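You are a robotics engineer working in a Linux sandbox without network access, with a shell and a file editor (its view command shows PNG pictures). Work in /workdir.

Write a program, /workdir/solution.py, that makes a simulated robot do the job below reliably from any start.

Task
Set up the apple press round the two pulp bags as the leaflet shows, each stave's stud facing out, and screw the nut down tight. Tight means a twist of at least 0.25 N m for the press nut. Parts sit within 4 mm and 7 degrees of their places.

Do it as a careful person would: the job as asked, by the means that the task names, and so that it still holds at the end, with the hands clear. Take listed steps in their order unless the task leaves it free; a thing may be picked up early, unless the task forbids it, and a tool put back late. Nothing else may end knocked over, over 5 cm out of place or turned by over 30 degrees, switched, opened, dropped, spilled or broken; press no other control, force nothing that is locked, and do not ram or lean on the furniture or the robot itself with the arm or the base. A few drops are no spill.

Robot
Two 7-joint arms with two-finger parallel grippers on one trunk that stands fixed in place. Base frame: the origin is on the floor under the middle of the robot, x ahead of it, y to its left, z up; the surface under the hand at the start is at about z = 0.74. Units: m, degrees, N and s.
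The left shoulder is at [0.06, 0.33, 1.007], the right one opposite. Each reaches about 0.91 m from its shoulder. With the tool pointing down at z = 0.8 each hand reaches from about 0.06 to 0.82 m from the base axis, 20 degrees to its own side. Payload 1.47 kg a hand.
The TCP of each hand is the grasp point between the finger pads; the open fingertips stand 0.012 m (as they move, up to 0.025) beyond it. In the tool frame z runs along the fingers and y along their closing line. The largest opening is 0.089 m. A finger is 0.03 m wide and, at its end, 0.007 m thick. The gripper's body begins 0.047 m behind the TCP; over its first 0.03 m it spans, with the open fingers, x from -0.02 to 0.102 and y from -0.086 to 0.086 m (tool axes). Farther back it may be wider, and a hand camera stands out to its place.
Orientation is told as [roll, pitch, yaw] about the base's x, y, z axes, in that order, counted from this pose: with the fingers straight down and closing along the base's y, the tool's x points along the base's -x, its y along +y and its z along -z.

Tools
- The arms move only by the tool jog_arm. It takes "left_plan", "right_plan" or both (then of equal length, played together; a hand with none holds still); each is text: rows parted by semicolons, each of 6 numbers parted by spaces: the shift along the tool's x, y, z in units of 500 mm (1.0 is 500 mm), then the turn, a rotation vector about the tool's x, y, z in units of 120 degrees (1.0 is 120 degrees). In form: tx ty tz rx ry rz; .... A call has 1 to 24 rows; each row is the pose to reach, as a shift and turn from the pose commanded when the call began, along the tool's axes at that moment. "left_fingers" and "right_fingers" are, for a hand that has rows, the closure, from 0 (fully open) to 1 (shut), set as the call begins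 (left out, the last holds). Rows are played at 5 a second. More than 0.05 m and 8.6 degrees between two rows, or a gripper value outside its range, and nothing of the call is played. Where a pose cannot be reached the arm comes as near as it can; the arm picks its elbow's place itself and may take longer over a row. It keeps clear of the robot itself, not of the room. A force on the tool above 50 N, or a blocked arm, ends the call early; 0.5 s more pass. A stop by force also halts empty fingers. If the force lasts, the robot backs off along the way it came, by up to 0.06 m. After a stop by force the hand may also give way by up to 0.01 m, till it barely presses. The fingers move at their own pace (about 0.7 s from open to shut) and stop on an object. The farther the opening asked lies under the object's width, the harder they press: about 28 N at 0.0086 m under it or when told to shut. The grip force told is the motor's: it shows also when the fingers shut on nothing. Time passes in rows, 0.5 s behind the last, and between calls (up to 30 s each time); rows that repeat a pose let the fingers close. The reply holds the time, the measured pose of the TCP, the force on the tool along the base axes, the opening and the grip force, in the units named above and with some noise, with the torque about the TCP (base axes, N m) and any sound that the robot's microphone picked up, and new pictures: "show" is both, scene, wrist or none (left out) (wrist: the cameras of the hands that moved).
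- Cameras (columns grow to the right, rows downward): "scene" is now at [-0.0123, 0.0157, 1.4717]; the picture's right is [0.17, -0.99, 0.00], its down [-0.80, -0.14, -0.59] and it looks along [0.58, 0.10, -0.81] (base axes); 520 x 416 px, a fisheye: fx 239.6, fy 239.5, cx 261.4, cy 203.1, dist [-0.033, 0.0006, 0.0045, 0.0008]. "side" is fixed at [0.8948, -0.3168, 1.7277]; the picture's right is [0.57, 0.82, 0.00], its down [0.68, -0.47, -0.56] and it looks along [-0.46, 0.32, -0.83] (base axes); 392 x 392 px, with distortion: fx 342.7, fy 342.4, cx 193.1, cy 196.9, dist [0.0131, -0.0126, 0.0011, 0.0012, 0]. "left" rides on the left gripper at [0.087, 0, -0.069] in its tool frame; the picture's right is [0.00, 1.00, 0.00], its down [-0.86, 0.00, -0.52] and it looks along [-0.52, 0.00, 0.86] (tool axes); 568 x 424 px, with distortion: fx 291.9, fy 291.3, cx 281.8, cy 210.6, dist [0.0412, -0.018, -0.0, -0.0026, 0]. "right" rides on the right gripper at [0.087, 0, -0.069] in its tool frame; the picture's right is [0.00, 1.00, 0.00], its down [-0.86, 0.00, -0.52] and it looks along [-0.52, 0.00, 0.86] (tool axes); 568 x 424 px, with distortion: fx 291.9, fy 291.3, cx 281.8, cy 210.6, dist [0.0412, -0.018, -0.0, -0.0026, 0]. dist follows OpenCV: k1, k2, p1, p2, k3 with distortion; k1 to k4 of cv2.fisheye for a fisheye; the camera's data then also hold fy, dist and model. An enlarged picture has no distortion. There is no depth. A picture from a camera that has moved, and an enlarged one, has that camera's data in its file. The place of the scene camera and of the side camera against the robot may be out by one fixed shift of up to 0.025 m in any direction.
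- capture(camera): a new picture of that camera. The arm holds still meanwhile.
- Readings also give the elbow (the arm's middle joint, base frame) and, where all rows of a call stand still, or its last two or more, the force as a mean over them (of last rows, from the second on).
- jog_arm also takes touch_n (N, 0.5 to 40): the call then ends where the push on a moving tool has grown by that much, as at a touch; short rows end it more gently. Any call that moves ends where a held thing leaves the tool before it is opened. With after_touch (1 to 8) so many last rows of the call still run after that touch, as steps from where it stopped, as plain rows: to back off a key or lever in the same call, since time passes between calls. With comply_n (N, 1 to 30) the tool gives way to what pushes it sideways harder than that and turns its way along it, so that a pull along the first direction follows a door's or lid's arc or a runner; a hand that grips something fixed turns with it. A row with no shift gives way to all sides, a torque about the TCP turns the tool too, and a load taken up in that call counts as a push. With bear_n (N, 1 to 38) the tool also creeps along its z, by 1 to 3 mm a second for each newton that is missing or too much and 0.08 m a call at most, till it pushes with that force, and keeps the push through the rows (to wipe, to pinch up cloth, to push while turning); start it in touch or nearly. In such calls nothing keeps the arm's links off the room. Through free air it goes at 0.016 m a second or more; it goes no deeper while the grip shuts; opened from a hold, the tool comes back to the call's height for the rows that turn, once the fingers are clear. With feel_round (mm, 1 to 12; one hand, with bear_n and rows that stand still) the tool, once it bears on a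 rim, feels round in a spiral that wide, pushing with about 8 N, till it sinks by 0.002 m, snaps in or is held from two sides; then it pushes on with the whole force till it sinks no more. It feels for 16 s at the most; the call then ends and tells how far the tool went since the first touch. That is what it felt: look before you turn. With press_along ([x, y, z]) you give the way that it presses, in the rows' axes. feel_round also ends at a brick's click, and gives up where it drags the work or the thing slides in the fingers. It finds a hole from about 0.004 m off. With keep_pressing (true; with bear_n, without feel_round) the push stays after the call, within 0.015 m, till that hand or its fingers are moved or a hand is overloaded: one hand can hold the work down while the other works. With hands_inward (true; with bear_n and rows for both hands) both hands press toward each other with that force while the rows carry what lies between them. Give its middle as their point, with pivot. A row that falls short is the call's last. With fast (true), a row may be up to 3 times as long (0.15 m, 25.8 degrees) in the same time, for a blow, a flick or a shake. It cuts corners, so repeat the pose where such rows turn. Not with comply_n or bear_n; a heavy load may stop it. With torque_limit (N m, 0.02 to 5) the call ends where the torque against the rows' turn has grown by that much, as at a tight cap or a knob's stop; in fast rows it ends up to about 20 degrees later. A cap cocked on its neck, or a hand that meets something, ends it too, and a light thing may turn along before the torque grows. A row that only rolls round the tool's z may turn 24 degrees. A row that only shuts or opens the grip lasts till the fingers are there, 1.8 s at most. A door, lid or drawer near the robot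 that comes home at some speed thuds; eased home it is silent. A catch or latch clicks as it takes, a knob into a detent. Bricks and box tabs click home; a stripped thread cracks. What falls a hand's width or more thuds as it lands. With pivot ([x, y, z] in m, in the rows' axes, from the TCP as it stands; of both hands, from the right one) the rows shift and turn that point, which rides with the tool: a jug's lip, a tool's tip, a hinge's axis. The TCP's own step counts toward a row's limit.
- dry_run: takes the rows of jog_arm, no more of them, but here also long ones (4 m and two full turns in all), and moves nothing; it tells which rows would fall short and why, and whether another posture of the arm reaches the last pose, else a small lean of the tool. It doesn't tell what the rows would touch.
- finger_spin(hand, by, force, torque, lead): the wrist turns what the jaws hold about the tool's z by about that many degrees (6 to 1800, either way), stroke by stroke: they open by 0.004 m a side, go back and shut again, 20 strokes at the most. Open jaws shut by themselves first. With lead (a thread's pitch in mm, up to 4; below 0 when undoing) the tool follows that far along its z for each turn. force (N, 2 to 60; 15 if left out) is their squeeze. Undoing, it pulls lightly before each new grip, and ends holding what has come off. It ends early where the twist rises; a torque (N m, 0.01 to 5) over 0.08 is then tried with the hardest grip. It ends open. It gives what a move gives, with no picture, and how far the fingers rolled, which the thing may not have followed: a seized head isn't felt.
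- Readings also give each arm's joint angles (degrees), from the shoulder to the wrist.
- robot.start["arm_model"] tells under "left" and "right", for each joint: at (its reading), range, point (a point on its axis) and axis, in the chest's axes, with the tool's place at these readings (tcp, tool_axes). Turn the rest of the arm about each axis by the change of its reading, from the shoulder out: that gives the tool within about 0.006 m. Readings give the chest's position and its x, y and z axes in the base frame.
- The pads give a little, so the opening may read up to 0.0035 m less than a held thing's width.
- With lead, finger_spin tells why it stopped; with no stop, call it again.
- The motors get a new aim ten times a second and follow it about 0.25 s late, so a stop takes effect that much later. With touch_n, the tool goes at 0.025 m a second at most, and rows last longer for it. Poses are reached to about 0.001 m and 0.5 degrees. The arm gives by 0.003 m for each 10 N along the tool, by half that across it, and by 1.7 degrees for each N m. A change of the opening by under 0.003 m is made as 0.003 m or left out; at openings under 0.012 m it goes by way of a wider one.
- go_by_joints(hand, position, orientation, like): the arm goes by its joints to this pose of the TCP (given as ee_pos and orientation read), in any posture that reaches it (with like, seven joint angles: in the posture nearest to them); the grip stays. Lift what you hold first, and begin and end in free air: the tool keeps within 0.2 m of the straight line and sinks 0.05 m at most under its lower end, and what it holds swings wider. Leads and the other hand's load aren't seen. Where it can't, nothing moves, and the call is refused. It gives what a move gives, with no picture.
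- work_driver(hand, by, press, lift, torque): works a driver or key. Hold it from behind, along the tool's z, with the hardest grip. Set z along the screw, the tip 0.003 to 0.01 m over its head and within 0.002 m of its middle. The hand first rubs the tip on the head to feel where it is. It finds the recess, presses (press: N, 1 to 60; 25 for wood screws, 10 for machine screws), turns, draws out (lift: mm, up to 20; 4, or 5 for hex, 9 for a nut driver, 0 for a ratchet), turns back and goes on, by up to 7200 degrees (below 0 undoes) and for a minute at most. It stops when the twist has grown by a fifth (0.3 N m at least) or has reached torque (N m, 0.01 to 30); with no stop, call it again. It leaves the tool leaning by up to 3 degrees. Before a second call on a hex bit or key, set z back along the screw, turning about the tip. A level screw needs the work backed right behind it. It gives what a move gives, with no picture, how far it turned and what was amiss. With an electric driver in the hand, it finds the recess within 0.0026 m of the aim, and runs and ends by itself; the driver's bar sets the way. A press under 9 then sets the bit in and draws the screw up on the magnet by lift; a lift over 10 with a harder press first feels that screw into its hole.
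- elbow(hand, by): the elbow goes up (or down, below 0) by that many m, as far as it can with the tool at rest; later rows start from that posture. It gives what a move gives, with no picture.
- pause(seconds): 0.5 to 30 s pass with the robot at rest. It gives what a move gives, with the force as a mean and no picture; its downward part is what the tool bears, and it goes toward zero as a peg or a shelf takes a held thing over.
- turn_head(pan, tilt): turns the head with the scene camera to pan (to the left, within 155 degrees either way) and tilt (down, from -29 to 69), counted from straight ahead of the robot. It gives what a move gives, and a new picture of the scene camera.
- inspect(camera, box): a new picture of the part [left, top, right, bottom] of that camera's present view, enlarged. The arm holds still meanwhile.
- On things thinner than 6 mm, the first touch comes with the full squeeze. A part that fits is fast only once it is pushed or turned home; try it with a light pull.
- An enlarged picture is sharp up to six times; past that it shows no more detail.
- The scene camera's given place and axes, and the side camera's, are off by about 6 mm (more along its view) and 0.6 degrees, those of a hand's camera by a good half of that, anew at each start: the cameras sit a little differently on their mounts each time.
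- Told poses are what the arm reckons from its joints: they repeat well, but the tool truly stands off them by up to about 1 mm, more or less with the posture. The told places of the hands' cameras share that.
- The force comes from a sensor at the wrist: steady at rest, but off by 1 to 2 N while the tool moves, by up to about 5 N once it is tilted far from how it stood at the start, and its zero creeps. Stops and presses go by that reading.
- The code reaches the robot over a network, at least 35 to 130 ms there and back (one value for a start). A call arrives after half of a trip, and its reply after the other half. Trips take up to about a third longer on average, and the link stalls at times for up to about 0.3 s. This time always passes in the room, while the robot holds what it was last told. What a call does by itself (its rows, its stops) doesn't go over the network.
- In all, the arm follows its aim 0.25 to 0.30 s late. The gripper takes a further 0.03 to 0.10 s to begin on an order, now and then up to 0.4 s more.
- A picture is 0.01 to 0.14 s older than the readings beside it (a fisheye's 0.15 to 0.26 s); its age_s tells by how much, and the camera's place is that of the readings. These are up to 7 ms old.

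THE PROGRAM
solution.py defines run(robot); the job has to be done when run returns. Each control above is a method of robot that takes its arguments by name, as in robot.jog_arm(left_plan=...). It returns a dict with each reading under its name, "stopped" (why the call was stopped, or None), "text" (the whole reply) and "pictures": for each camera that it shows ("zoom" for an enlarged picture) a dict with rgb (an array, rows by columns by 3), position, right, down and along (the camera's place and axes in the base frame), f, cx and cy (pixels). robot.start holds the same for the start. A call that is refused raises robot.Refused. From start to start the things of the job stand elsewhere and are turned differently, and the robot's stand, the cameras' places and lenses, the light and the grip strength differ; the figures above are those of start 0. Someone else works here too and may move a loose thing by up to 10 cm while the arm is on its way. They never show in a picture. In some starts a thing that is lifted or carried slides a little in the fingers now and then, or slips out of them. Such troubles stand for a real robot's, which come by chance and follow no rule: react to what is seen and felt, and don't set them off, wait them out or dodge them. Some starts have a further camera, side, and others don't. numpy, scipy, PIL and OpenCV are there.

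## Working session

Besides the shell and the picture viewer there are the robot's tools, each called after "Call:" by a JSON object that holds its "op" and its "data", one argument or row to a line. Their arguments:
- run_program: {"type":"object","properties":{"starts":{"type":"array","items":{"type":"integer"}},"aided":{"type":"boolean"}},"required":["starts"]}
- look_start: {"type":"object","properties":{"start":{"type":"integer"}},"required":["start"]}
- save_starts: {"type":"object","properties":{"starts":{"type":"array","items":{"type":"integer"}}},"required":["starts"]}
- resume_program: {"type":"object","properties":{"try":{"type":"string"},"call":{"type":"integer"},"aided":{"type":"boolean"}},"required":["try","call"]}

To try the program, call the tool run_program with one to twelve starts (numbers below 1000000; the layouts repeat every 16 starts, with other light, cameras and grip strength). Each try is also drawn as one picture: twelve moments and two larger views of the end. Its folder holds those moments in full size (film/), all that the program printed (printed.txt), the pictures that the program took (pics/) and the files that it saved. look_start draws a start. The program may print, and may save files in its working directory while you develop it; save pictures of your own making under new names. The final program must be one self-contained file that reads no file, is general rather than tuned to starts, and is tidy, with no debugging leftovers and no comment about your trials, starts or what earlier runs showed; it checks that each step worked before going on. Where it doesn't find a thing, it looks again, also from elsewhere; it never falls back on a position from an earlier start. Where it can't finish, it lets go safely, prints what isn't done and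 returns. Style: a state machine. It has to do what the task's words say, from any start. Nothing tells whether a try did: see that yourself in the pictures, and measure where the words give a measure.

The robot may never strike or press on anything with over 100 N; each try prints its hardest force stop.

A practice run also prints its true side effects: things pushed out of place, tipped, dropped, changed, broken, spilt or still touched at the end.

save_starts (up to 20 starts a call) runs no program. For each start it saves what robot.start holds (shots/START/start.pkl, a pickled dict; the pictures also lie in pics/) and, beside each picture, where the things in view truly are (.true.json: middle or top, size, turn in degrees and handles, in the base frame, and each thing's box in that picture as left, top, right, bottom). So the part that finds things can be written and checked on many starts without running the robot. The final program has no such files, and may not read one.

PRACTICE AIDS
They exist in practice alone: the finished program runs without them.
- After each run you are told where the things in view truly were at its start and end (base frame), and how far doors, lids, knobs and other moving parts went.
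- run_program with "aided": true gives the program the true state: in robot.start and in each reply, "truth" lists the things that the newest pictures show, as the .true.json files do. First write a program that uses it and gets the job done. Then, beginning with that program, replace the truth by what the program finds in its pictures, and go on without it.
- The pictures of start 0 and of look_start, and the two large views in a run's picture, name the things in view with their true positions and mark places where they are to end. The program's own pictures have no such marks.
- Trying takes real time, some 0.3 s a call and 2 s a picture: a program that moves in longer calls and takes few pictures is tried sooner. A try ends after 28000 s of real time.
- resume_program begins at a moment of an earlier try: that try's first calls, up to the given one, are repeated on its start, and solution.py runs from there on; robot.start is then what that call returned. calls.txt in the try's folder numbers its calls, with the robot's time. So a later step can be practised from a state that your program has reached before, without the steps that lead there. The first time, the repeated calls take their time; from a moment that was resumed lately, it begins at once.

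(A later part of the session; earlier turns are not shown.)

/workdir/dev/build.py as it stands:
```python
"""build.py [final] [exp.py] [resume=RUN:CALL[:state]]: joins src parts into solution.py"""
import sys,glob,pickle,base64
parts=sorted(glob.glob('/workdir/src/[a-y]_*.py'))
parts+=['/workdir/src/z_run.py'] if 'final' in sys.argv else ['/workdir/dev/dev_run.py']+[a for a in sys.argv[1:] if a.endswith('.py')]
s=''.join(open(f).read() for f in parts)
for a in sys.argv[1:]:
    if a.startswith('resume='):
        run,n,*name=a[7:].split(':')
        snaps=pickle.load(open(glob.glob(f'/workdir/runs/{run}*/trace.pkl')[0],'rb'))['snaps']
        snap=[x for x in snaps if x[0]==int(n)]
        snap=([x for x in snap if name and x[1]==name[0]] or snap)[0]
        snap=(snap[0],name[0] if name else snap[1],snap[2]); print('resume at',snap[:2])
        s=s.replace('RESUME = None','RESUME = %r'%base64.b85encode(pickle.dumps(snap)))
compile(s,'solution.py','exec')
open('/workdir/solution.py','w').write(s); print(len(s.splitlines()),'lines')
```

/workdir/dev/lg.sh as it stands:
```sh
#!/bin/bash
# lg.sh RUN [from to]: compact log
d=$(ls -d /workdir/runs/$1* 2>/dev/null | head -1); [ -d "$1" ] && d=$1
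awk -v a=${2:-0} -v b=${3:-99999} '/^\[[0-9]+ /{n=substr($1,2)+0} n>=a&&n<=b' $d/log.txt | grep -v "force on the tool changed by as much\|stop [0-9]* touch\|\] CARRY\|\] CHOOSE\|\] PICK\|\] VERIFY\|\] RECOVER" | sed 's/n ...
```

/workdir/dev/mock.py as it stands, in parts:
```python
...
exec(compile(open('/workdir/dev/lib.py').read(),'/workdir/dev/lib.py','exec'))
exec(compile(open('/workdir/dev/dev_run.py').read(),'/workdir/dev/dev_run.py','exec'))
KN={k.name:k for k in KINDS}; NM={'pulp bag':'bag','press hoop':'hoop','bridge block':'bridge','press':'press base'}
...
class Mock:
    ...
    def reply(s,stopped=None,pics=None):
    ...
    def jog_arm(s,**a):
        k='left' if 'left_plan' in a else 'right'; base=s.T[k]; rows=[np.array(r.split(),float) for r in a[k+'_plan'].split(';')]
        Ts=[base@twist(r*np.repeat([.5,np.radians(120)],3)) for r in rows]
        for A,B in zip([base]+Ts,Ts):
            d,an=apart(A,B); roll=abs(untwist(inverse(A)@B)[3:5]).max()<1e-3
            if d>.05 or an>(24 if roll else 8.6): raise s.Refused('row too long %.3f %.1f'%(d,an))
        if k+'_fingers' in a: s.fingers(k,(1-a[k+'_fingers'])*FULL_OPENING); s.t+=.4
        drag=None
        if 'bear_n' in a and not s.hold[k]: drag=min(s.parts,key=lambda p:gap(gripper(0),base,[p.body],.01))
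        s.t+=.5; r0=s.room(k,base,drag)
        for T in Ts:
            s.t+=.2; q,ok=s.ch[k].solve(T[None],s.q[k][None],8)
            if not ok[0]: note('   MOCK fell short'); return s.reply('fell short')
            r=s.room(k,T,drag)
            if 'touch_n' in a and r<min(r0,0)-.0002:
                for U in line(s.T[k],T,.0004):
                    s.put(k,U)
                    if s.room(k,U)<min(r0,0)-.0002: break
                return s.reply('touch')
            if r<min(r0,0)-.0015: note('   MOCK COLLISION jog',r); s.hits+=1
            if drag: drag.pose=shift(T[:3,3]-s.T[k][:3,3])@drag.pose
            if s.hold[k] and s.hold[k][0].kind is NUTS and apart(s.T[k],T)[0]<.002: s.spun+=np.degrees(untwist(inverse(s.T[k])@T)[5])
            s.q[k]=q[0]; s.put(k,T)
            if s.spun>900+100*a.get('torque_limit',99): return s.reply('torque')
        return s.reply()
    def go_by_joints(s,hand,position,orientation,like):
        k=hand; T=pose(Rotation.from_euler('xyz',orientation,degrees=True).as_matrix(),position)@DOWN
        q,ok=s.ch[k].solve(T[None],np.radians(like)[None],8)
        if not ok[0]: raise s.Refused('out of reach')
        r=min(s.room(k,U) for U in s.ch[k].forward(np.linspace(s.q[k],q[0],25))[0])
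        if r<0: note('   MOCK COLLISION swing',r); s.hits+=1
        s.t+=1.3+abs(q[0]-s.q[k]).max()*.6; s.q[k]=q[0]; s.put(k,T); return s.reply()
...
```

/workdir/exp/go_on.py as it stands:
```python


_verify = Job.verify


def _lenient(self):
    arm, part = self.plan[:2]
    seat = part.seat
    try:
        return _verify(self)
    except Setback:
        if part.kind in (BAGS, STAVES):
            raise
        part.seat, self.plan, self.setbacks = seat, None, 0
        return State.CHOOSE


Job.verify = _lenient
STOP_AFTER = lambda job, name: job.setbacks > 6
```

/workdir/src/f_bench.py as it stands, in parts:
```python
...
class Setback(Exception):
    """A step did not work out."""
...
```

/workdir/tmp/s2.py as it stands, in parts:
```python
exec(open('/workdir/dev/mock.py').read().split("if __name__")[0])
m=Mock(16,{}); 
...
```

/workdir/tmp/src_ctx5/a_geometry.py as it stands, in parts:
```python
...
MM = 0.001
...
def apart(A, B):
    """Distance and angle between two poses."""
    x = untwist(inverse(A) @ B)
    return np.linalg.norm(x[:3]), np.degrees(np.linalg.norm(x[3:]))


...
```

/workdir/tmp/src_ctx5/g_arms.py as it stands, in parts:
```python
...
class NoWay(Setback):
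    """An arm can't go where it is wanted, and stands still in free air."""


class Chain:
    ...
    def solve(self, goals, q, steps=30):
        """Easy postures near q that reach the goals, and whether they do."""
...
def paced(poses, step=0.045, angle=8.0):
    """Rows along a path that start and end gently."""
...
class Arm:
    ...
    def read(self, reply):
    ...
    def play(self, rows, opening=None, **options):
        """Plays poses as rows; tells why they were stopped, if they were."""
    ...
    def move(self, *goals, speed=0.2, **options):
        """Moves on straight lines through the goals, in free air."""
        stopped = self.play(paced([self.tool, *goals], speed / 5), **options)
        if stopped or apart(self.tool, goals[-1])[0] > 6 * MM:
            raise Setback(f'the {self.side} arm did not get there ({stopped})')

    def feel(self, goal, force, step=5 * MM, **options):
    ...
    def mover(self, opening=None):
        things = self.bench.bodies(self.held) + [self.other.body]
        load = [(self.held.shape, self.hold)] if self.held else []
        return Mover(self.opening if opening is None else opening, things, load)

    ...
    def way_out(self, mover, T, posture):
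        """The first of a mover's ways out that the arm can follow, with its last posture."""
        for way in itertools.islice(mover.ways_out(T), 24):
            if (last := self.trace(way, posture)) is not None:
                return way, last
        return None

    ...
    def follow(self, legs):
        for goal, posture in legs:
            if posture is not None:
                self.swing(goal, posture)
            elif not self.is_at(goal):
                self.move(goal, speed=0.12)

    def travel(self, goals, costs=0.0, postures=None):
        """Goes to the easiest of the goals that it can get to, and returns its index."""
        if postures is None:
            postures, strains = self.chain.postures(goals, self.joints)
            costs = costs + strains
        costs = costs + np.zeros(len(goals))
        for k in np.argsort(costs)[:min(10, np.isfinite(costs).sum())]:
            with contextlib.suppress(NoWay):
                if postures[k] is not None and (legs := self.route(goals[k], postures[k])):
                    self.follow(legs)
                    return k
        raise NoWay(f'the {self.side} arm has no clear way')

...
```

```bash
cd /workdir && cat > dev/ed.py <<'E'
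def sub(f,a,b,n=1):
    s=open(f).read(); assert s.count(a)==n,(f,a,s.count(a)); open(f,'w').write(s.replace(a,b))
def between(f,a,b,new):
    s=open(f).read(); i=s.index(a); j=s.index(b,i); open(f,'w').write(s[:i]+new+s[j:])
GEO,MOD,VIEW,SEARCH,K,B,A,P,J=['/workdir/src/'+n+'.py' for n in 'a_geometry b_models c_views d_search e_kinds f_bench g_arms h_plans i_job'.split()]
D,M='/workdir/dev/dev_run.py','/workdir/dev/mock.py'
E
python3 - <<'E'
exec(open('dev/ed.py').read())
sub(M,"s.ch[k].solve(T[None],s.q[k][None],8)","s.ch[k].solve(T[None],s.q[k][None],8,.649)")
sub(M,"np.radians(like)[None],8)","np.radians(like)[None],8,.649)")
sub(M,"return s.reply('fell short')","return s.reply()")
sub(A,"""        stopped = self.play(paced([self.tool, *goals], speed / 5), **options)
        if stopped or apart(self.tool, goals[-1])[0] > 6 * MM:
            raise Setback(f'the {self.side} arm did not get there ({stopped})')
""","""        if stopped := self.play(paced([self.tool, *goals], speed / 5), **options):
            raise Setback(f'the {self.side} arm was stopped ({stopped})')
        if apart(self.tool, goals[-1])[0] > 6 * MM:
            raise NoWay(f'the {self.side} arm fell short')
""")
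sub(A,"""        if found := self.way_out(self.mover(), self.tool, self.joints, FULL_REACH):
            self.follow([(T, None) for T in found[0]])
            return
""","""        with contextlib.suppress(NoWay):
            if found := self.way_out(self.mover(), self.tool, self.joints, FULL_REACH):
                self.follow([(T, None) for T in found[0]])
                return
""")
sub(A,'''"""An arm can't go where it is wanted, and stands still in free air."""''','''"""An arm can't go where it is wanted, though it has touched nothing."""''')
E
cat > dev/mocks.sh <<'E'
#!/bin/bash
# mocks.sh n n ...: runs mock episodes two at a time in the background on a frozen copy of the sources
cd /workdir; export OMP_NUM_THREADS=1
rm -rf tmp/frozen; cp -r src tmp/frozen; export SRC=/workdir/tmp/frozen
( printf '%s\n' "$@" | nice xargs -P 2 -I{} sh -c 'python3 dev/mock.py {} > "tmp/m$(echo {} | cut -d" " -f1).out" 2>&1' ) > /dev/null 2>&1 &
E
chmod +x dev/mocks.sh; sed -i "s#glob.glob('/workdir/src/\[a-y\]_\*.py')#glob.glob(__import__('os').environ.get('SRC','/workdir/src')+'/[a-y]_*.py')#" dev/lib.py; head -3 dev/lib.py; rm tmp/m*.out; setsid dev/mocks.sh 17 18 19 20 21 22 23 24 25 26 27 28 29 30 31; python3 dev/build.py exp/go_on.py
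```

```text
import glob, sys, pickle, json, time
sys.path.insert(0,'/workdir/dev')
for f in sorted(glob.glob(__import__('os').environ.get('SRC','/workdir/src')+'/[a-y]_*.py')): exec(compile(open(f).read(),f,'exec'))
2301 lines
bash: setsid: command not found
```

```bash
cd /workdir && nohup dev/mocks.sh 17 18 19 20 21 22 23 24 25 26 27 28 29 30 31 >/dev/null 2>&1; sleep 3; pgrep -fa mock.py | head -5
```

```text
4902 xargs -P 2 -I{} sh -c python3 dev/mock.py {} > "tmp/m$(echo {} | cut -d" " -f1).out" 2>&1
4904 sh -c python3 dev/mock.py 17 > "tmp/m$(echo 17 | cut -d" " -f1).out" 2>&1
4909 sh -c python3 dev/mock.py 18 > "tmp/m$(echo 18 | cut -d" " -f1).out" 2>&1
```

Call:
{"op": "run_program", "data": {
  "starts": [0,5],
  "aided": true
}}

```text
start 0: the program ran to its end; ended at 993 s after 534 calls; force stops 0; side effects: none; picture: runs/014_start0/film.png
truly, at the start (base frame, m): pulp bag middle [0.353, 0.3, 0.784], turned 92.0 degrees; half plate middle [0.303, 0.46, 0.761], turned -116.0 degrees; pulp bag middle [0.356, 0.218, 0.784], turned -88.0 degrees; half plate middle [0.607, -0.177, 0.761], turned 3.0 degrees; stave middle [0.501, 0.514, 0.746], turned 130.0 degrees; stave middle [0.471, 0.278, 0.746], turned -21.0 degrees; stave middle [0.389, 0.399, 0.746], turned 171.0 degrees; stave middle [0.332, 0.376, 0.75], turned -13.0 degrees; stave middle [0.629, 0.168, 0.746], turned 159.0 degrees; stave middle [0.597, -0.288, 0.746], turned 174.0 degrees; stave middle [0.437, -0.445, 0.746], turned 49.0 degrees; stave middle [0.382, -0.443, 0.746], turned 45.0 degrees; stave middle [0.442, -0.191, 0.759], turned 76.0 degrees; stave middle [0.426, -0.374, 0.748], turned 80.0 degrees; press hoop middle [0.397, -0.186, 0.748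], turned 85.0 degrees; bridge block middle [0.269, 0.107, 0.752], turned -85.0 degrees
truly, at the end (base frame, m): pulp bag middle [0.493, 0.081, 0.816], turned 89.0 degrees; half plate middle [0.49, 0.019, 0.877], turned -92.0 degrees; pulp bag middle [0.491, 0.021, 0.816], turned -93.0 degrees; half plate middle [0.493, 0.083, 0.877], turned 88.0 degrees; stave middle [0.494, 0.116, 0.832], turned 178.0 degrees; stave middle [0.554, 0.07, 0.832], turned 106.0 degrees; stave middle [0.451, 0.001, 0.832], turned -38.0 degrees; stave middle [0.489, -0.013, 0.832], turned -2.0 degrees; stave middle [0.43, 0.074, 0.832], turned -110.0 degrees; stave middle [0.531, 0.102, 0.832], turned 142.0 degrees; stave middle [0.552, 0.03, 0.832], turned 70.0 degrees; stave middle [0.528, -0.002, 0.832], turned 34.0 degrees; stave middle [0.429, 0.033, 0.832], turned -74.0 degrees; stave middle [0.454, 0.106, 0.832], turned -146.0 degrees; press hoop middle [0.491, 0.051, 0.87], turned 88.0 degrees; bridge block middle [0.491, 0.051, 0.91], turned -92.0 degrees
CALIBRATE: the pictures of the press base do not agree
TIGHTEN: the left hand missed the nut
Not done: nut not tight.

start 5: the program ran to its end; ended at 1083 s after 606 calls; force stops 0; side effects: none; picture: runs/014_start5/film.png
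truly, at the start (base frame, m): pulp bag middle [0.37, 0.376, 0.784], turned 90.0 degrees; half plate middle [0.351, 0.566, 0.761], turned -85.0 degrees; pulp bag middle [0.37, 0.294, 0.784], turned -90.0 degrees; half plate middle [0.382, -0.378, 0.761], turned 162.0 degrees; stave middle [0.475, 0.46, 0.746], turned 153.0 degrees; stave middle [0.48, 0.396, 0.747], turned 154.0 degrees; stave middle [0.608, 0.453, 0.746], turned 168.0 degrees; stave middle [0.569, 0.228, 0.746], turned 154.0 degrees; stave middle [0.292, 0.514, 0.746], turned -111.0 degrees; stave middle [0.491, -0.363, 0.746], turned 1.0 degrees; stave middle [0.319, 0.059, 0.746], turned -82.0 degrees; stave middle [0.308, 0.004, 0.796], turned -59.0 degrees; stave middle [0.374, -0.272, 0.746], turned -91.0 degrees; stave middle [0.632, -0.052, 0.746], turned -107.0 degrees; press hoop middle [0.402, -0.138, 0.748], turned -89.0 degrees; bridge block middle [0.265, 0.174, 0.752], turned 96.0 degrees
truly, at the end (base frame, m): pulp bag middle [0.486, 0.131, 0.816], turned 90.0 degrees; half plate middle [0.487, 0.131, 0.877], turned 88.0 degrees; pulp bag middle [0.486, 0.07, 0.816], turned -91.0 degrees; half plate middle [0.483, 0.069, 0.877], turned -92.0 degrees; stave middle [0.485, 0.034, 0.832], turned 0.0 degrees; stave middle [0.547, 0.08, 0.832], turned 72.0 degrees; stave middle [0.524, 0.152, 0.832], turned 144.0 degrees; stave middle [0.523, 0.046, 0.832], turned 36.0 degrees; stave middle [0.424, 0.119, 0.832], turned -108.0 degrees; stave middle [0.447, 0.153, 0.832], turned -145.0 degrees; stave middle [0.447, 0.048, 0.832], turned -36.0 degrees; stave middle [0.547, 0.119, 0.832], turned 108.0 degrees; stave middle [0.485, 0.165, 0.832], turned -180.0 degrees; stave middle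 [0.424, 0.08, 0.832], turned -72.0 degrees; press hoop middle [0.485, 0.099, 0.87], turned -90.0 degrees; bridge block middle [0.486, 0.101, 0.91], turned 83.0 degrees
HAND_OVER: the stave has slid in the fingers
HAND_OVER: the left arm has no clear way
PICK: the left hand missed the half plate
SEAT: the washer stopped 21 mm over its seat
SEAT: the washer stopped 21 mm over its seat
SEAT: the washer stopped 20 mm over its seat
SEAT: the washer stopped 20 mm over its seat
The press is set up and the nut is tight.
```

```bash
cd /workdir; tail -qn 1 tmp/m*.out | cut -c1-260; n=$(grep "LOOK Pick . hoop" runs/014_start0/log.txt | head -1 | tr -d '[' | cut -d' ' -f1); W=200 dev/lg.sh 014_start0 $n 999; W=200 dev/lg.sh 014_start0 0 75 | grep -i "calib\|setb"
```

```text
MOCK 17 t 884 cpu 445 hits 0 bad [] states {'survey': 5, 'drag': 1, 'set_down': 1, 'hand_over': 12, 'recover': 5}
MOCK 18 t 870 cpu 211 hits 0 bad [('half plate', array([ 0.44, 43.09])), ('half plate', array([0.45, 6.29])), ('hoop', array([ 0.3, 30.1])), ('bridge', array([ 0.24, 11.79])), ('washer', array([  0.28, 149.99])), ('nut', array([  0.32, 143.89]))] states {'surv
MOCK 19 t 691 cpu 141 hits 46 bad [('half plate', array([ 0.48, 66.64])), ('half plate', array([ 0.5 , 41.01])), ('stave', array([  0.21, 141.63])), ('stave', array([  0.23, 149.85])), ('stave', array([0.01, 4.47])), ('stave', array([  0.36, 102.06])), ('stave
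MOCK 20 t 869 cpu 263 hits 3 bad [('half plate', array([ 0.47, 24.84])), ('half plate', array([ 0.48, 11.96])), ('hoop', array([ 0.31, 60.25])), ('bridge', array([ 0.3 , 13.79])), ('washer', array([ 0.27, 59.75])), ('nut', array([  0.3 , 166.04]))] states {'su
MOCK 21 t 717 cpu 135 hits 0 bad [] states {'survey': 0, 'drag': 0, 'set_down': 0, 'hand_over': 9, 'recover': 0}
MOCK 22 t 817 cpu 210 hits 0 bad [] states {'survey': 3, 'drag': 0, 'set_down': 1, 'hand_over': 12, 'recover': 2}
MOCK 23 t 829 cpu 153 hits 0 bad [('half plate', array([ 0.5 , 82.33])), ('half plate', array([ 0.47, 82.02])), ('stave', array([  0.35, 121.05])), ('hoop', array([ 0.29, 87.77])), ('bridge', array([ 0.26, 10.07])), ('nut', array([0.3 , 4.72])), ('washer', arr
MOCK 24 t 902 cpu 210 hits 0 bad [] states {'survey': 5, 'drag': 1, 'set_down': 3, 'hand_over': 12, 'recover': 3}
MOCK 25 t 771 cpu 203 hits 0 bad [] states {'survey': 1, 'drag': 0, 'set_down': 1, 'hand_over': 12, 'recover': 0}
MOCK 26 t 774 cpu 146 hits 0 bad [] states {'survey': 2, 'drag': 1, 'set_down': 0, 'hand_over': 10, 'recover': 1}
MOCK 27 t 839 cpu 191 hits 0 bad [] states {'survey': 2, 'drag': 0, 'set_down': 0, 'hand_over': 14, 'recover': 6}
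MOCK 28 t 834 cpu 223 hits 0 bad [] states {'survey': 5, 'drag': 0, 'set_down': 1, 'hand_over': 11, 'recover': 7}
MOCK 29 t 773 cpu 169 hits 0 bad [] states {'survey': 2, 'drag': 0, 'set_down': 1, 'hand_over': 10, 'recover': 1}
MOCK 30 t 794 cpu 186 hits 0 bad [] states {'survey': 2, 'drag': 0, 'set_down': 1, 'hand_over': 10, 'recover': 1}
[386 t=728,91] LOOK Pick l hoop at [397 -186 748] tip [0 91 26] z [-0. 0. -1.] o0.027 way 2
 refit hoop True q 0.722 c 0.515 n 170 [0.1 -0.2 -0.3 0. -0. 0.1]
 ease [0. 0.3 0.6 -0.2 0.1 -0. ] [-0.3 0.3 0.5]
 grip 17.9 [-0.3 0.1 0.5] [-0.5 0.9 0.2]
[393 t=739,92] SEAT Placing l hoop at [398 -186 868] tip [485 141 887] z [-0. 0. -1.] o0.028 seat 0
 load hoop q 0.636 n 140 [-0.1 -0.3 -0.6 0.9 0.3 0.1]
 press press base q 0.691 n 105 [-0.3 -0.4 0. 0. -0. 0. ]
 feel False [-0. -0.2 -0.3 -0.1 -0.1 -0.1] [0.2 0.1 -2.3] [0.22 0.05 0.01]
 settle 124.699 150.2 [0.2 0.1] [-0.1 0.1 -2.4 0.23 0. 0. ]
 settle 123.899 149.4 [0.2 0.1] [-0.1 0.3 -2.6 0.2 -0.01 0. ]
 settle 123.0 148.5 [0.2 -0. ] [-0.3 0. -2.6 0.25 -0.04 0.01]
 settle 122.759 148.1 [0.1 0.1] [-0.2 0.1 -1.3 0.22 0.02 0. ]
 settle 122.379 148.2 [0.4 0.2] [-0.1 0. 0.2 0.21 0.06 0. ]
 settle 122.059 148.2 [0.6 0.3] [0. 0.3 0.4 0.11 0.09 0. ]
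 settle 122.059 148.2 [0.6 0.3] [0. 0.3 0.4 0.12 0.08 0. ]
 settle 122.0 148.3 [0.7 0.3] [0.1 0.5 0.3 0.01 0.05 0.01]
 seated hoop True q 0.789 n 96 [-0.2 -0.1 0.6 0.2 -0. -0.2]
[411 t=766,93] LOOK Pick r half plate at [607 -177 761] tip [19 0 49] z [-0. -0. -1.] o0.077 way 2
 refit half plate True q 0.752 c 0.881 n 170 [0.1 0.1 -0.6 0.1 0.2 0.3]
 ease [-0.1 -0. 0.1 -0.2 -0.1 0.2] [-0.3 1. 0.4]
 grip 67.9 [-0.3 0.6 0.2] [0.6 0.5 0.3]
[418 t=781,93] SEAT Placing r half plate at [608 -176 880] tip [485 68 904] z [-0. 0. -1.] o0.078 seat 0
 load half plate q 0.728 n 180 [-0.5 -0.1 -0.9 0.1 -0.8 -0.5]
 press press base q 0.844 n 232 [0.4 0.1 -0.1 -0. 0. -0. ]
 feel True [0.4 0.3 -4.2 0.2 0.2 0.2] [-0.2 0.9 0.7] [-0.18 -0.02 0.03]
 seated half plate True q 0.797 n 150 [-0.4 -0.3 0.1 -0.1 1.5 -0.1]
[427 t=795,94] LOOK Pick l half plate at [303 460 761] tip [19 0 49] z [0. 0. -1.] o0.077 way 2
 refit half plate True q 0.861 c 0.989 n 179 [0.6 -0. -1.3 -0. 0.3 0. ]
 ease [-0.4 0.1 0.1 0.2 0.1 -0. ] [-0.3 0.6 0.5]
 grip 67.9 [-0.3 0.4 0.4] [0.1 1.1 0.3]
[436 t=812,94] SEAT Placing l half plate at [303 459 879] tip [485 31 905] z [0. -0. -1.] o0.078 seat 1
 load half plate q 0.751 n 180 [-0.3 0. 0.4 -0. 0.1 -0.3]
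 press press base q 0.888 n 229 [-0. 0.6 -0. -0. 0. 0. ]
 feel True [0.4 -0.1 -4.6 -0. -0. -0.1] [-0.3 0.2 1. ] [-0.04 -0.05 -0.01]
 seated half plate True q 0.845 n 148 [0. 0. 0.1 0. 1.4 0.3]
[444 t=826,95] LOOK Pick l bridge at [269 108 752] tip [0 0 31] z [-0. -0. -1.] o0.049 way 2
 refit bridge True q 0.93 c 0.913 n 121 [-0.2 -0.5 -0.4 -0. -0. -0.1]
 ease [0.2 -0.1 -0.5 0.4 -0.1 0.2] [0.2 0.7 0.3]
 grip 40.2 [0.2 0.6 0.2] [0. 0.8 0.3]
[453 t=841,95] SEAT Placing l bridge at [269 108 872] tip [485 50 929] z [0.01 0. -1. ] o0.05 seat 0
 load bridge q 0.907 n 137 [-0. 0.2 -0. 0.1 -0.1 -0.1]
 press press base q 0.779 n 136 [0. -0.4 0.1 0. -0. 0. ]
 feel True [-0. 0.1 -5.2 -0.1 -0. 0.1] [0.3 0.2 1. ] [-0.03 0.02 0. ]
 seated bridge True q 0.899 n 115 [-0.2 -0.1 0.4 -0.1 0.1 -0.1]
[462 t=855,97] LOOK Pick l washer at [264 -10 744] tip [0 0 26] z [-0. 0. -1.] o0.045 way 2
 refit washer True q 0.759 c 0.884 n 58 [0.3 -0.7 -0.2 0. -0. -0. ]
 ease [0.1 0.3 0.3 -0. -0.3 -0.1] [-0.1 0.3 0.6]
 grip 35.1 [-0.1 0.5 0.4] [-0.1 0.8 0.2]
[470 t=868,97] SEAT Placing l washer at [264 -11 864] tip [485 49 949] z [-0. 0. -1.] o0.046 seat 0
 load washer q 0.691 n 58 [-0.4 1.1 -0.6 0.5 0.8 0. ]
 press press base q 0.562 n 14 [0.2 0. 0. 0. 0. -0. ]
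 feel True [0.4 -0.7 -3.7 0. -0.1 0.1] [0. 0.4 0.2] [-0.03 0. 0. ]
 seated washer True q 0.814 n 42 [0.5 -1.2 -0.3 -0.1 0.3 0. ]
[479 t=883,97] LOOK Pick l nut at [257 -92 752] tip [0 0 29] z [0. 0. -1.] o0.039 way 2
 refit nut True q 0.74 c 0.997 n 81 [-0.1 0.2 -0.2 0. 0. 0.5]
 ease [0.2 -0.2 -0. 0. -0.2 0.1] [0. 0.1 0.3]
 grip 30.0 [-0.4 0.5 0.5] [-0.5 1. 0. ]
[487 t=896,98] SEAT Placing l nut at [258 -91 873] tip [485 50 971] z [-0. 0. -1.] o0.04 seat 0
 load nut q 0.792 n 109 [-0.1 -0. -0.6 -0.6 -0.1 0.2]
 press press base q 0.777 n 107 [0.3 0.4 -0. -0. 0. 0. ]
 feel True [-0.5 -0.2 -3.6 -0.1 -0.1 -0.2] [-0.1 0.2 0.5] [0.04 0.04 0.01]
[493 t=905,98] TIGHTEN 
 stroke 0 [-0.6 0.1 1.1 0.2 0.3 -179.6] 200.084 [-3. 0.5 1.2] [-0.01 0.05 0.03] 0.03
 grip 30.0 [0. 0.1 0.4] [-0.5 0.9 -0.1]
 regrip [0. 0.1 0.4] [-0.03 0. 0.01]
 stroke 1 [-0.1 -0.3 1.3 0.6 -0.2 -180. ] 198.776 [-3.4 1.4 4.1] [-0.03 0.07 0.04] 0.03
 grip 30.0 [-0.2 0.2 0.3] [-0.4 0.6 -0.2]
 regrip [-0.2 0.2 0.3] [-0.01 -0.01 0.01]
 stroke 2 [-1.1 -0. 1.3 0.3 0.3 -179.9] 197.471 [-2.9 0.5 3.1] [0.01 0. 0.03] 0.03
 grip 30.0 [0. 0.4 0.5] [-0.5 1. -0.2]
 regrip [0. 0.4 0.5] [0.03 0.02 0. ]
 stroke 3 [-2.7 0.1 1. -0.6 -0.2 180. ] 196.435 [-7.1 2.3 4.6] [0.13 0.2 0.04] 0.03
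 grip 30.0 [0.1 -0.7 0.4] [-0.2 0.8 0.5]
 regrip [0.1 -0.7 0.4] [-0.02 0.01 0.01]
 stroke 4 [-5.6 0.3 1.6 -1.4 -0.3 180. ] 194.768 [-13.5 2.6 4.9] [0.07 0.31 0.04] 0.03
 grip 30.0 [0.3 -1.3 0.3] [-0.4 1. 0.1]
 regrip [0.3 -1.3 0.3] [0. 0. 0.01]
 stroke 5 [-4.2 -1.3 2.3 -1.1 -0.5 179.8] 192.378 [-10.9 4.4 3.5] [0.05 0.21 0.04] 0.03
 grip 30.0 [-0.2 4.6 0.5] [-0.9 0.8 -0.1]
 regrip [-0.2 4.6 0.5] [0.11 0.01 0.03]
 stroke 6 [3.5 0.1 1. 0.6 0.2 179.6] 191.394 [2.9 5.4 4.4] [0. -0.12 0.03] 0.03
 grip 72.9 [0. 0.4 0.2] [-0.5 0.9 0.2]
 SETBACK the left hand missed the nut
[525 t=982,98] SURVEY 
 found press:1 leafl:1 rack:2 bag:2 tray:1 bridg:1 hoop:1 washe:1 nut:1 half :2 stave:10 
[532 t=990,99] FINISH 
END 533 993.1 99.361
[7 t=11,1] CALIBRATE 
 calibrate 0.547 [483.98 52.45 741.3 ] 0.037 [-0.2 1.5 -3.4 -0.2 -0.1 -0.2] [-0.6 -3.7 5.7 0.2 0.2 -0. ]
 SETBACK the pictures of the press base do not agree
[51 t=74,5] CALIBRATE 
 calibrate 0.94 [485.07 50.25 739.94] 0.032 [-0.9 1.4 -3.2 -0.2 0.2 -0.4] [-0.5 -4.3 6.1 -0.1 0.2 0.1]
```

View /workdir/runs/014_start5/film.png

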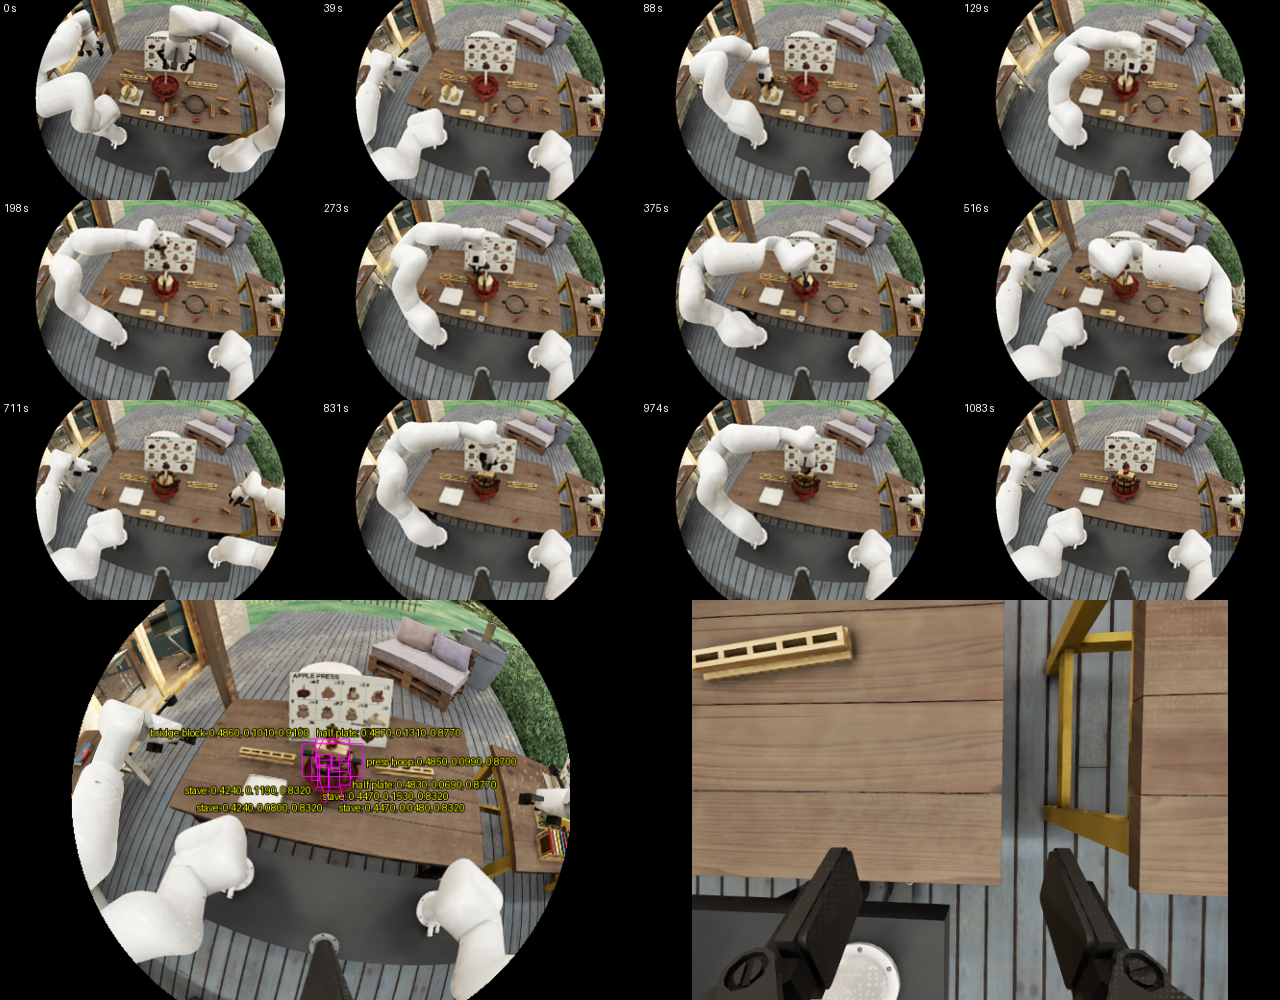

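```bash
cd /workdir && n=$(grep "LOOK Pick . hoop" runs/014_start5/log.txt | head -1 | tr -d '[' | cut -d' ' -f1); W=170 dev/lg.sh 014_start5 $n 999 | grep -v "^ ease\|^ grip 30"; W=200 dev/lg.sh 014_start5 0 $n | grep -B6 -A1 "SETB"
```

```text
[342 t=658,108] LOOK Pick r hoop at [402 -138 748] tip [0 91 26] z [-0. 0. -1.] o0.027 way 2
 refit hoop True q 0.809 c 0.676 n 245 [-0.1 -0.1 -0.7 -0.1 -0. -0. ]
 grip 18.0 [0.1 -1.1 0.2] [-0.4 0.9 0.9]
[349 t=670,108] SEAT Placing r hoop at [403 -138 866] tip [484 191 887] z [0. 0. -1.] o0.028 seat 0
 load hoop q 0.754 n 86 [-0.3 0.1 0.8 -0.6 -0.5 0.1]
 press press base q 0.824 n 291 [-0.1 -0.2 -0. -0. -0. 0.1]
 feel False [-0. -0. 0.1 -0.1 0. -0.1] [-0.4 -0.5 -2.6] [0.32 -0.06 0. ]
 settle 124.512 151.8 [0.1 -0.1] [-0.2 -0.1 -2.5 0.25 -0.02 0.01]
 settle 123.812 151.1 [0.1 -0.1] [-0.2 -0.1 -2.8 0.25 -0.04 0.01]
 settle 123.171 150.3 [-0. -0.1] [-0.6 -0.2 -2.4 0.23 -0.09 0. ]
 settle 122.349 149.0 [-0.3 -0.2] [-0.1 -0.1 -0.7 -0.04 -0.1 0.01]
 settle 122.249 148.9 [-0.3 -0.2] [0.2 -0.1 -0.6 -0.07 -0.06 0.02]
 settle 122.249 148.9 [-0.3 -0.2] [0. 0. -0.9 -0.07 -0.08 0.03]
 settle 122.127 148.3 [-0.6 -0.3] [0. 0. -1.4 0.02 0. -0.01]
 settle 121.987 148.0 [-0.7 -0.4] [-0.1 0.1 -0.9 -0.06 -0.06 -0.01]
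 settle 121.987 148.0 [-0.7 -0.4] [0.1 -0.2 -0.7 -0.03 -0.03 0. ]
 settle 121.987 148.0 [-0.7 -0.4] [-0.1 0.1 -0.9 -0.05 -0.07 0.01]
 settle 121.992 148.0 [-0.7 -0.7] [0. 0.4 1.8 -0.08 0.09 0.01]
 settle 121.889 147.9 [-0.7 -0.5] [0.1 0.2 0.3 -0.01 0.04 0.02]
 seated hoop True q 0.791 n 167 [-0. -1.4 0.2 -0.1 -0.1 -0.1]
[371 t=703,110] LOOK Pick r half plate at [382 -379 761] tip [19 0 49] z [0. -0. -1.] o0.077 way 2
 refit half plate True q 0.79 c 0.912 n 202 [1.1 -0.5 -1.6 0. -0. 0.2]
 grip 68.0 [0.2 -0.8 0.1] [-0.5 0.7 0.9]
[379 t=719,110] SEAT Placing r half plate at [382 -378 878] tip [484 81 904] z [-0. 0. -1.] o0.078 seat 1
 load half plate q 0.802 n 165 [-0.2 -0. 0.1 -0.4 -0.3 -0.3]
 press press base q 0.726 n 129 [0.3 0.1 -0.1 -0. -0. -0. ]
 feel True [0.2 0.4 -4.9 0.2 0. -0. ] [-0.5 -0.4 0.6] [0.06 -0.07 0. ]
 seated half plate True q 0.791 n 174 [-0.1 -0.4 -0.2 0. 0. 0.2]
[387 t=732,111] LOOK Pick l half plate at [351 568 762] tip [19 0 49] z [-0. 0. -1.] o0.077 way 2
 refit half plate True q 0.781 c 0.994 n 202 [2. -1.3 -2.2 -0. -0. 0.1]
 grip 76.8 [0.7 0.9 1.2] [-0.1 -0.7 -0.9]
 SETBACK the left hand missed the half plate
[396 t=748,111] SURVEY 
 refit half plate False q 0.018 c 0.005 n 544 [-0.6 0.2 0. -0. -0. 0.6]
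 found press:1 leafl:1 rack:2 bag:2 tray:1 bridg:1 hoop:1 washe:1 nut:1 half :2 stave:10 
[403 t=757,112] LOOK Pick l half plate at [321 475 760] tip [19 0 49] z [0. 0. -1.] o0.077 way 2
 refit half plate True q 0.785 c 0.992 n 201 [1.9 -0.3 -0.8 -0.1 0. 0.1]
 grip 68.0 [0.6 0.8 1.3] [-0.2 -0.6 -0.5]
[410 t=770,112] SEAT Placing l half plate at [321 473 879] tip [485 119 904] z [-0. 0. -1.] o0.078 seat 0
 load half plate q 0.799 n 176 [0.9 -0.3 -0.2 -0.1 -0.9 -0.1]
 press press base q 0.652 n 76 [0.6 -0.3 0. -0. -0. 0. ]
 feel True [-0.5 0. -4.8 -0.2 0.2 -0. ] [0.2 0.8 1.5] [-0.11 0.05 0.02]
 seated half plate True q 0.818 n 171 [-0. -0.4 -0.1 -0.2 0.2 0.1]
[418 t=783,112] LOOK Pick l bridge at [265 177 751] tip [0 -8 33] z [-0.03 0.34 -0.94] o0.049 way 2
 refit bridge True q 0.924 c 0.931 n 121 [0.1 -1.7 -0.2 0. -0. -0.2]
 grip 40.0 [1.4 0.5 1.1] [-0.3 -0.6 -0.7]
[427 t=797,113] SEAT Placing l bridge at [264 175 871] tip [486 91 930] z [-0. 0.35 -0.94] o0.05 seat 0
 load bridge q 0.875 n 99 [0.3 -0. 0.2 -0. -0.1 -0.3]
 press press base q 0.601 n 36 [0.1 0.1 0. -0. -0. 0. ]
 feel True [-2. 0.2 -5.2 0.2 0.1 0.2] [1.3 0.8 1.8] [-0.1 0.16 0.08]
 seated bridge True q 0.907 n 131 [0.1 -0. 0.1 0.2 -0.1 -0.4]
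[436 t=810,114] LOOK Pick l washer at [247 79 744] tip [0 0 26] z [0. -0. -1.] o0.045 way 2
 refit washer True q 0.72 c 0.867 n 58 [0.1 1.4 -0.4 -0. -0. -0. ]
 grip 33.2 [0.7 0.8 1. ] [-0.4 -0.6 -0.9]
[443 t=822,114] SEAT Placing l washer at [247 80 864] tip [486 99 946] z [0. -0. -1.] o0.046 seat 0
 load washer q 0.757 n 54 [-0.6 0.6 -1.2 -0.6 -0.4 -0. ]
 press press base q 0.095 n 5 [-0. -0. -0. 0. 0. -0.]
 feel True [-1. -0.4 -25.5 -0.2 0.1 0.1] [-0.1 1.1 1.3] [-0.11 0.13 0.02]
 SETBACK the washer stopped 21 mm over its seat
[452 t=833,115] SEAT Placing l washer at [486 100 979] tip [487 98 947] z [-0.01 0.01 -1. ] o0.046 seat 0
 load washer q 0.701 n 54 [-0.4 0.4 -0.6 1.5 0.4 -0. ]
 press press base q 0.522 n 18 [0.3 0.2 0. -0. 0. -0. ]
 feel True [0.4 -0.2 -26.1 -0.2 0.1 0.3] [0. 1.6 1.3] [-0.11 0.08 0.02]
 SETBACK the washer stopped 21 mm over its seat
[460 t=844,115] SEAT Placing l washer at [486 100 979] tip [486 98 948] z [-0.01 -0.02 -1. ] o0.046 seat 0
 load washer q 0.697 n 54 [-0.2 0.3 -0.1 -0.7 0.1 0. ]
 press press base q 0.554 n 17 [-0.1 0.1 0. -0. 0. -0. ]
 feel True [-0.6 0.3 -25.1 0.3 0.1 -0. ] [0.2 1.5 1.5] [-0.13 0.09 0.01]
 SETBACK the washer stopped 20 mm over its seat
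[468 t=855,115] SEAT Placing l washer at [486 99 978] tip [485 98 948] z [-0.01 -0. -1. ] o0.046 seat 0
 load washer q 0.713 n 54 [-0.1 0.2 -0.2 0.1 0.3 0. ]
 press press base q 0.588 n 17 [0.1 0. 0. 0. 0. -0. ]
 feel True [-0.5 0.4 -24.8 -0. -0.1 -0.2] [0.6 1.1 1. ] [-0.12 0.06 0.02]
 SETBACK the washer stopped 20 mm over its seat
[476 t=865,115] SEAT Placing l washer at [486 100 979] tip [484 98 948] z [-0.01 -0. -1. ] o0.046 seat 0
 load washer q 0.648 n 54 [-0.1 0.1 -0.1 -0. 0.1 0. ]
 press press base q 0.473 n 14 [-0. -0.1 0. 0. -0. 0. ]
 feel True [-0.7 0.1 -3. 0.3 0.1 -0.2] [0.6 1. 2. ] [-0.13 0.04 0.02]
 seated washer True q 0.792 n 42 [1.1 -0.5 -1.1 0.6 -0. -0. ]
[484 t=876,116] LOOK Pick l nut at [282 -157 752] tip [0 0 29] z [0. -0. -1.] o0.039 way 2
 refit nut True q 0.729 c 0.997 n 80 [0.6 1.4 -0.3 0. -0. -0. ]
[491 t=888,116] SEAT Placing l nut at [282 -155 872] tip [486 100 970] z [0. 0. -1.] o0.04 seat 0
 load nut q 0.758 n 110 [-0.1 0.9 -1.2 -0.6 -0.2 -0. ]
 press press base q 0.743 n 106 [-0.8 1.4 0. -0. -0. -0.1]
 feel True [-1. 1.2 -3.2 0.2 0.1 0.1] [1.5 -1.6 1.2] [-0.14 0.07 0.01]
[497 t=895,116] TIGHTEN 
 stroke 0 [-0.2 0.1 0.8 -0.5 -0.2 179.8] 199.099 [-0.6 -1.7 1.4] [-0.14 0.1 0.05] 0.03
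 regrip [0.6 1. 1.6] [-0.12 0.07 0.01]
 stroke 1 [-0.6 0.1 0.8 0.5 0. -179.8] 198.299 [-2.2 1. 2.7] [-0.13 0.07 0.06] 0.03
 regrip [0.5 0.9 1.4] [-0.14 0.07 0.01]
 stroke 2 [-0.2 0. 0.9 -0.5 0.2 -179.9] 197.397 [0.3 1.5 4.1] [-0.13 0.06 0.06] 0.03
 regrip [0.6 0.1 1.6] [-0.16 0.07 0.03]
 stroke 3 [-0.3 0.2 1.2 0.5 0.3 -179.6] 196.197 [-2.3 0.8 4.5] [0. 0.12 0.06] 0.03
 regrip [0.6 1. 1.6] [-0.15 0.08 0.02]
 stroke 4 [-0.9 0.4 0.9 0.2 0.3 -179.8] 195.294 [-2. 1.1 2.7] [-0.15 0.06 0.06] 0.03
 regrip [0.3 3.3 1.8] [-0.13 0.09 0.04]
 stroke 5 [-0.2 -0.1 1.1 0.5 0.3 179.9] 194.198 [0.2 1.6 4.2] [-0.15 0.1 0.05] 0.03
 regrip [-0.7 3.3 1.8] [-0.11 0.08 0.04]
 stroke 6 [-0.2 0.3 1. -0.2 0.3 -179.7] 193.191 [-4.1 3.4 5.4] [-0.16 0.11 0.06] 0.03
 regrip [0.3 2.4 1.8] [-0.14 0.08 0.03]
 stroke 7 [-1.2 -0. 1.2 0.2 -0.2 -179.8] 191.991 [-2. 1.1 2.6] [0. 0.15 0.01] 0.03
 regrip [0.5 0.9 1.7] [-0.13 0.08 0.02]
 stroke 8 [0.5 0. 0.9 -0.2 0.3 -179.5] 191.089 [1.5 0.8 2.8] [0.03 0.11 0.04] 0.03
 regrip [0.4 1.7 1.9] [-0.1 0.08 0.03]
 stroke 9 [-0.7 0.3 1. -0.2 0.5 -179.9] 190.091 [0.9 0.8 2.5] [-0.17 0.12 0.05] 0.03
 regrip [1.2 -0.7 1.7] [-0.17 0.04 0.06]
 stop 539 stopped in row 9 (left hand): the torque grew by the amount asked; the commanded pose is now the measured one
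 stroke 10 [0.2 -0.1 0.3 0.4 -0.2 79.6] 189.791 [0.7 0.7 2.4] [-0.2 0.07 -0.07] 0.03
 creep 79.599 189.791 [-0.4 1.3 2.1] [-0.17 -0.13 0. ] -0.01
 creep 85.599 189.79 [1.7 0.3 1.7] [-0.21 -0.11 0.1 ] 0.09
 creep 91.3 189.79 [1.2 0.5 1.7] [-0.22 -0.19 0.1 ] 0.09
 creep 97.3 189.79 [0.9 0.6 1.7] [-0.2 -0.19 0.07] 0.06
 creep 103.3 189.79 [1.9 0.4 1.7] [-0.07 0.29 0.06] 0.05
 creep 109.5 189.79 [2.3 0.3 1.5] [-0.12 0.14 0.07] 0.06
 creep 115.399 189.69 [1.6 0.6 1.7] [-0.24 -0.1 0.06] 0.05
 creep 121.4 189.69 [-1. 1.8 3. ] [-0.2 0.07 0.07] 0.06
 creep 127.299 189.69 [0.1 1.2 1.9] [-0.29 -0.07 0.04] 0.03
 creep 133.3 189.69 [2.1 0.1 1.7] [-0.22 0.05 -0.04] -0.05
 creep 139.5 189.69 [-0.4 1.7 2.9] [-0.15 0.07 0.1 ] 0.09
 creep 145.4 189.69 [0.7 0.9 1.7] [-0.34 -0.02 0.09] 0.08
 creep 151.4 189.69 [0.3 1.1 2. ] [-0.1 0.07 0.02] 0.01
 creep 157.3 189.79 [0.5 0.7 1.7] [-0.11 0.02 0.02] 0.01
 creep 163.5 189.69 [0.2 0.9 2. ] [-0.08 0.05 0. ] -0.01
 creep 169.4 189.79 [1. 0.7 1.7] [-0.15 0.09 0.09] 0.08
 creep 175.299 189.69 [1.1 0.5 1.7] [-0.08 0.05 0.05] 0.04
 regrip [0.5 1.3 1.8] [-0.21 0.13 -0.02]
 creep 0.0 189.69 [0.8 1. 1.7] [-0.01 0.04 0.05] 0.04
 creep 5.9 189.69 [0.6 0.5 1.6] [-0.09 0.09 -0.03] -0.04
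 creep 12.199 189.69 [0.5 0.5 1.6] [-0.25 0.16 -0.02] -0.03
 creep 17.999 189.59 [0.7 0.5 1.6] [0.11 -0.02 0. ] -0.01
 creep 24.099 189.59 [0.8 1.5 1.7] [-0.1 0.06 0.07] 0.06
 creep 30.198 189.59 [1. 0.8 1.6] [-0.05 0.09 0.03] 0.02
 creep 36.098 189.59 [1. 0.5 1.6] [-0.17 0.07 -0.05] -0.06
 creep 41.998 189.49 [0.9 1. 1.6] [-0.04 0.07 0.08] 0.07
 creep 47.998 189.49 [1.6 0.6 1.6] [-0.16 0.02 0.04] 0.03
 creep 54.098 189.49 [1. 0.9 1.5] [-0.18 0.21 0.08] 0.07
 creep 59.898 189.49 [1.1 0.8 1.5] [-0.14 0.18 0.1 ] 0.09
 creep 65.997 189.49 [0.3 1.1 1.9] [-0.1 0.14 0.05] 0.04
 creep 71.798 189.49 [0.9 0.6 1.5] [-0.12 0.15 0.09] 0.08
 creep 77.697 189.49 [0.5 0.9 1.8] [-0.08 0.21 0.06] 0.05
 creep 83.797 189.591 [0.9 0.6 1.5] [-0.2 -0.32 0.07] 0.06
 creep 89.998 189.59 [0.9 0.8 1.6] [-0.08 0.23 0.04] 0.03
 creep 95.798 189.59 [-1. 1.8 2.4] [-0.21 -0.03 -0.02] -0.03
 creep 102.097 189.59 [1.7 0.6 1.5] [-0.27 0.05 0.06] 0.05
 creep 107.996 189.491 [-1.3 2.2 2.5] [-0.31 -0.07 0.03] 0.02
 creep 114.197 189.491 [1.3 0.5 1.5] [-0.25 -0.14 -0.01] -0.02
 creep 120.198 189.492 [0.6 1.1 1.5] [-0.28 -0.17 0.05] 0.04
 creep 126.099 189.491 [1.7 0.3 1.5] [-0.16 -0.06 0.01] 0.0
 creep 131.898 189.491 [-0.1 1.4 2. ] [-0.23 0.17 0.09] 0.08
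 creep 137.998 189.492 [0.8 1. 1.6] [-0.21 0.14 0.09] 0.08
 creep 143.799 189.492 [1.2 0.7 1.5] [-0.21 0.02 0.08] 0.07
 creep 149.899 189.492 [0.1 1.6 2.1] [-0.24 0.07 0.02] 0.01
 creep 155.899 189.492 [0.1 1.4 2.4] [-0.07 0.17 0.07] 0.06
 creep 162.197 189.596 [0.4 1.5 1.9] [-0.14 0.03 0.09] 0.08
 creep 168.201 189.596 [0.4 1.9 1.7] [-0.42 0.08 0.09] 0.08
 creep 174.0 189.596 [0.6 1.3 1.7] [-0.11 0.04 -0.01] -0.02
 regrip [0.6 0.5 2. ] [-0.14 0.1 0.02]
 creep 0.0 189.596 [0.6 0.6 1.7] [-0.08 0.15 0.12] 0.11
 creep 5.7 189.596 [1. 0.5 1.6] [-0.26 0.16 0.19] 0.18
 creep 11.7 189.595 [0.5 -1.4 1.4] [-0.26 0.1 0.19] 0.18
 creep 17.9 189.696 [2.6 -0.8 1.7] [-0.21 0.14 0.03] 0.02
 creep 23.899 189.59 [2.5 -1.9 1.7] [-0.13 0.06 -0.03] -0.04
 creep 30.199 189.501 [-1.9 2.2 3. ] [-0.03 0.29 0.11] 0.1
 creep 35.699 189.505 [-2.6 1.6 2.5] [-0.17 0.33 0.35] 0.34
 creep 41.499 189.408 [-2.3 1.1 2. ] [-0.14 0.16 0.53] 0.52
[602 t=1081,117] FINISH 
END 603 1082.5 116.529
 refit stave True q 0.917 c 0.996 n 101 [0.1 -0.1 -2.1 -0.1 -0.5 2.2]
 ease [0.1 -0.6 0.4 0.1 -0. -0.2] [0.6 0.3 0.7]
 grip 30.0 [0.5 0.4 1. ] [-0.3 0. -0.7]
[258 t=481,80] HAND_OVER HandOver l stave at [474 460 866] tip [377 -84 976] z [0.5 -0.78 -0.37]
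 load stave q 0.824 n 96 [0.1 0.1 -1.2 -0.2 0.3 -0.1]
 stud True flip 0 [0.73 0.02 0.02 0.08]
 SETBACK the stave has slid in the fingers
[263 t=490,81] HAND_OVER HandOver l stave at [387 -92 946] tip [401 279 971] z [-0.86 -0.33 -0.38]
--
 stud False flip 0 [nan nan 0.13 0.07]
 refit stave True q 0.898 c 0.972 n 101 [-1.1 0.1 -1.3 -0. -0.5 1. ]
 ease [0.4 -0.7 0.2 -0.1 0. 0.2] [0.3 0.7 0.7]
 grip 30.0 [0.2 0.5 1. ] [-0.3 -0.2 -0.8]
[292 t=545,89] HAND_OVER HandOver l stave at [480 397 867] tip [378 -75 961] z [0.45 -0.79 -0.42]
 REFUSED go_by_joints it found no way there; nothing moved
 SETBACK the left arm has no clear way
[293 t=552,94] HAND_OVER HandOver l stave at [480 397 867] tip [396 290 966] z [-0.5 -0.22 -0.84]
```

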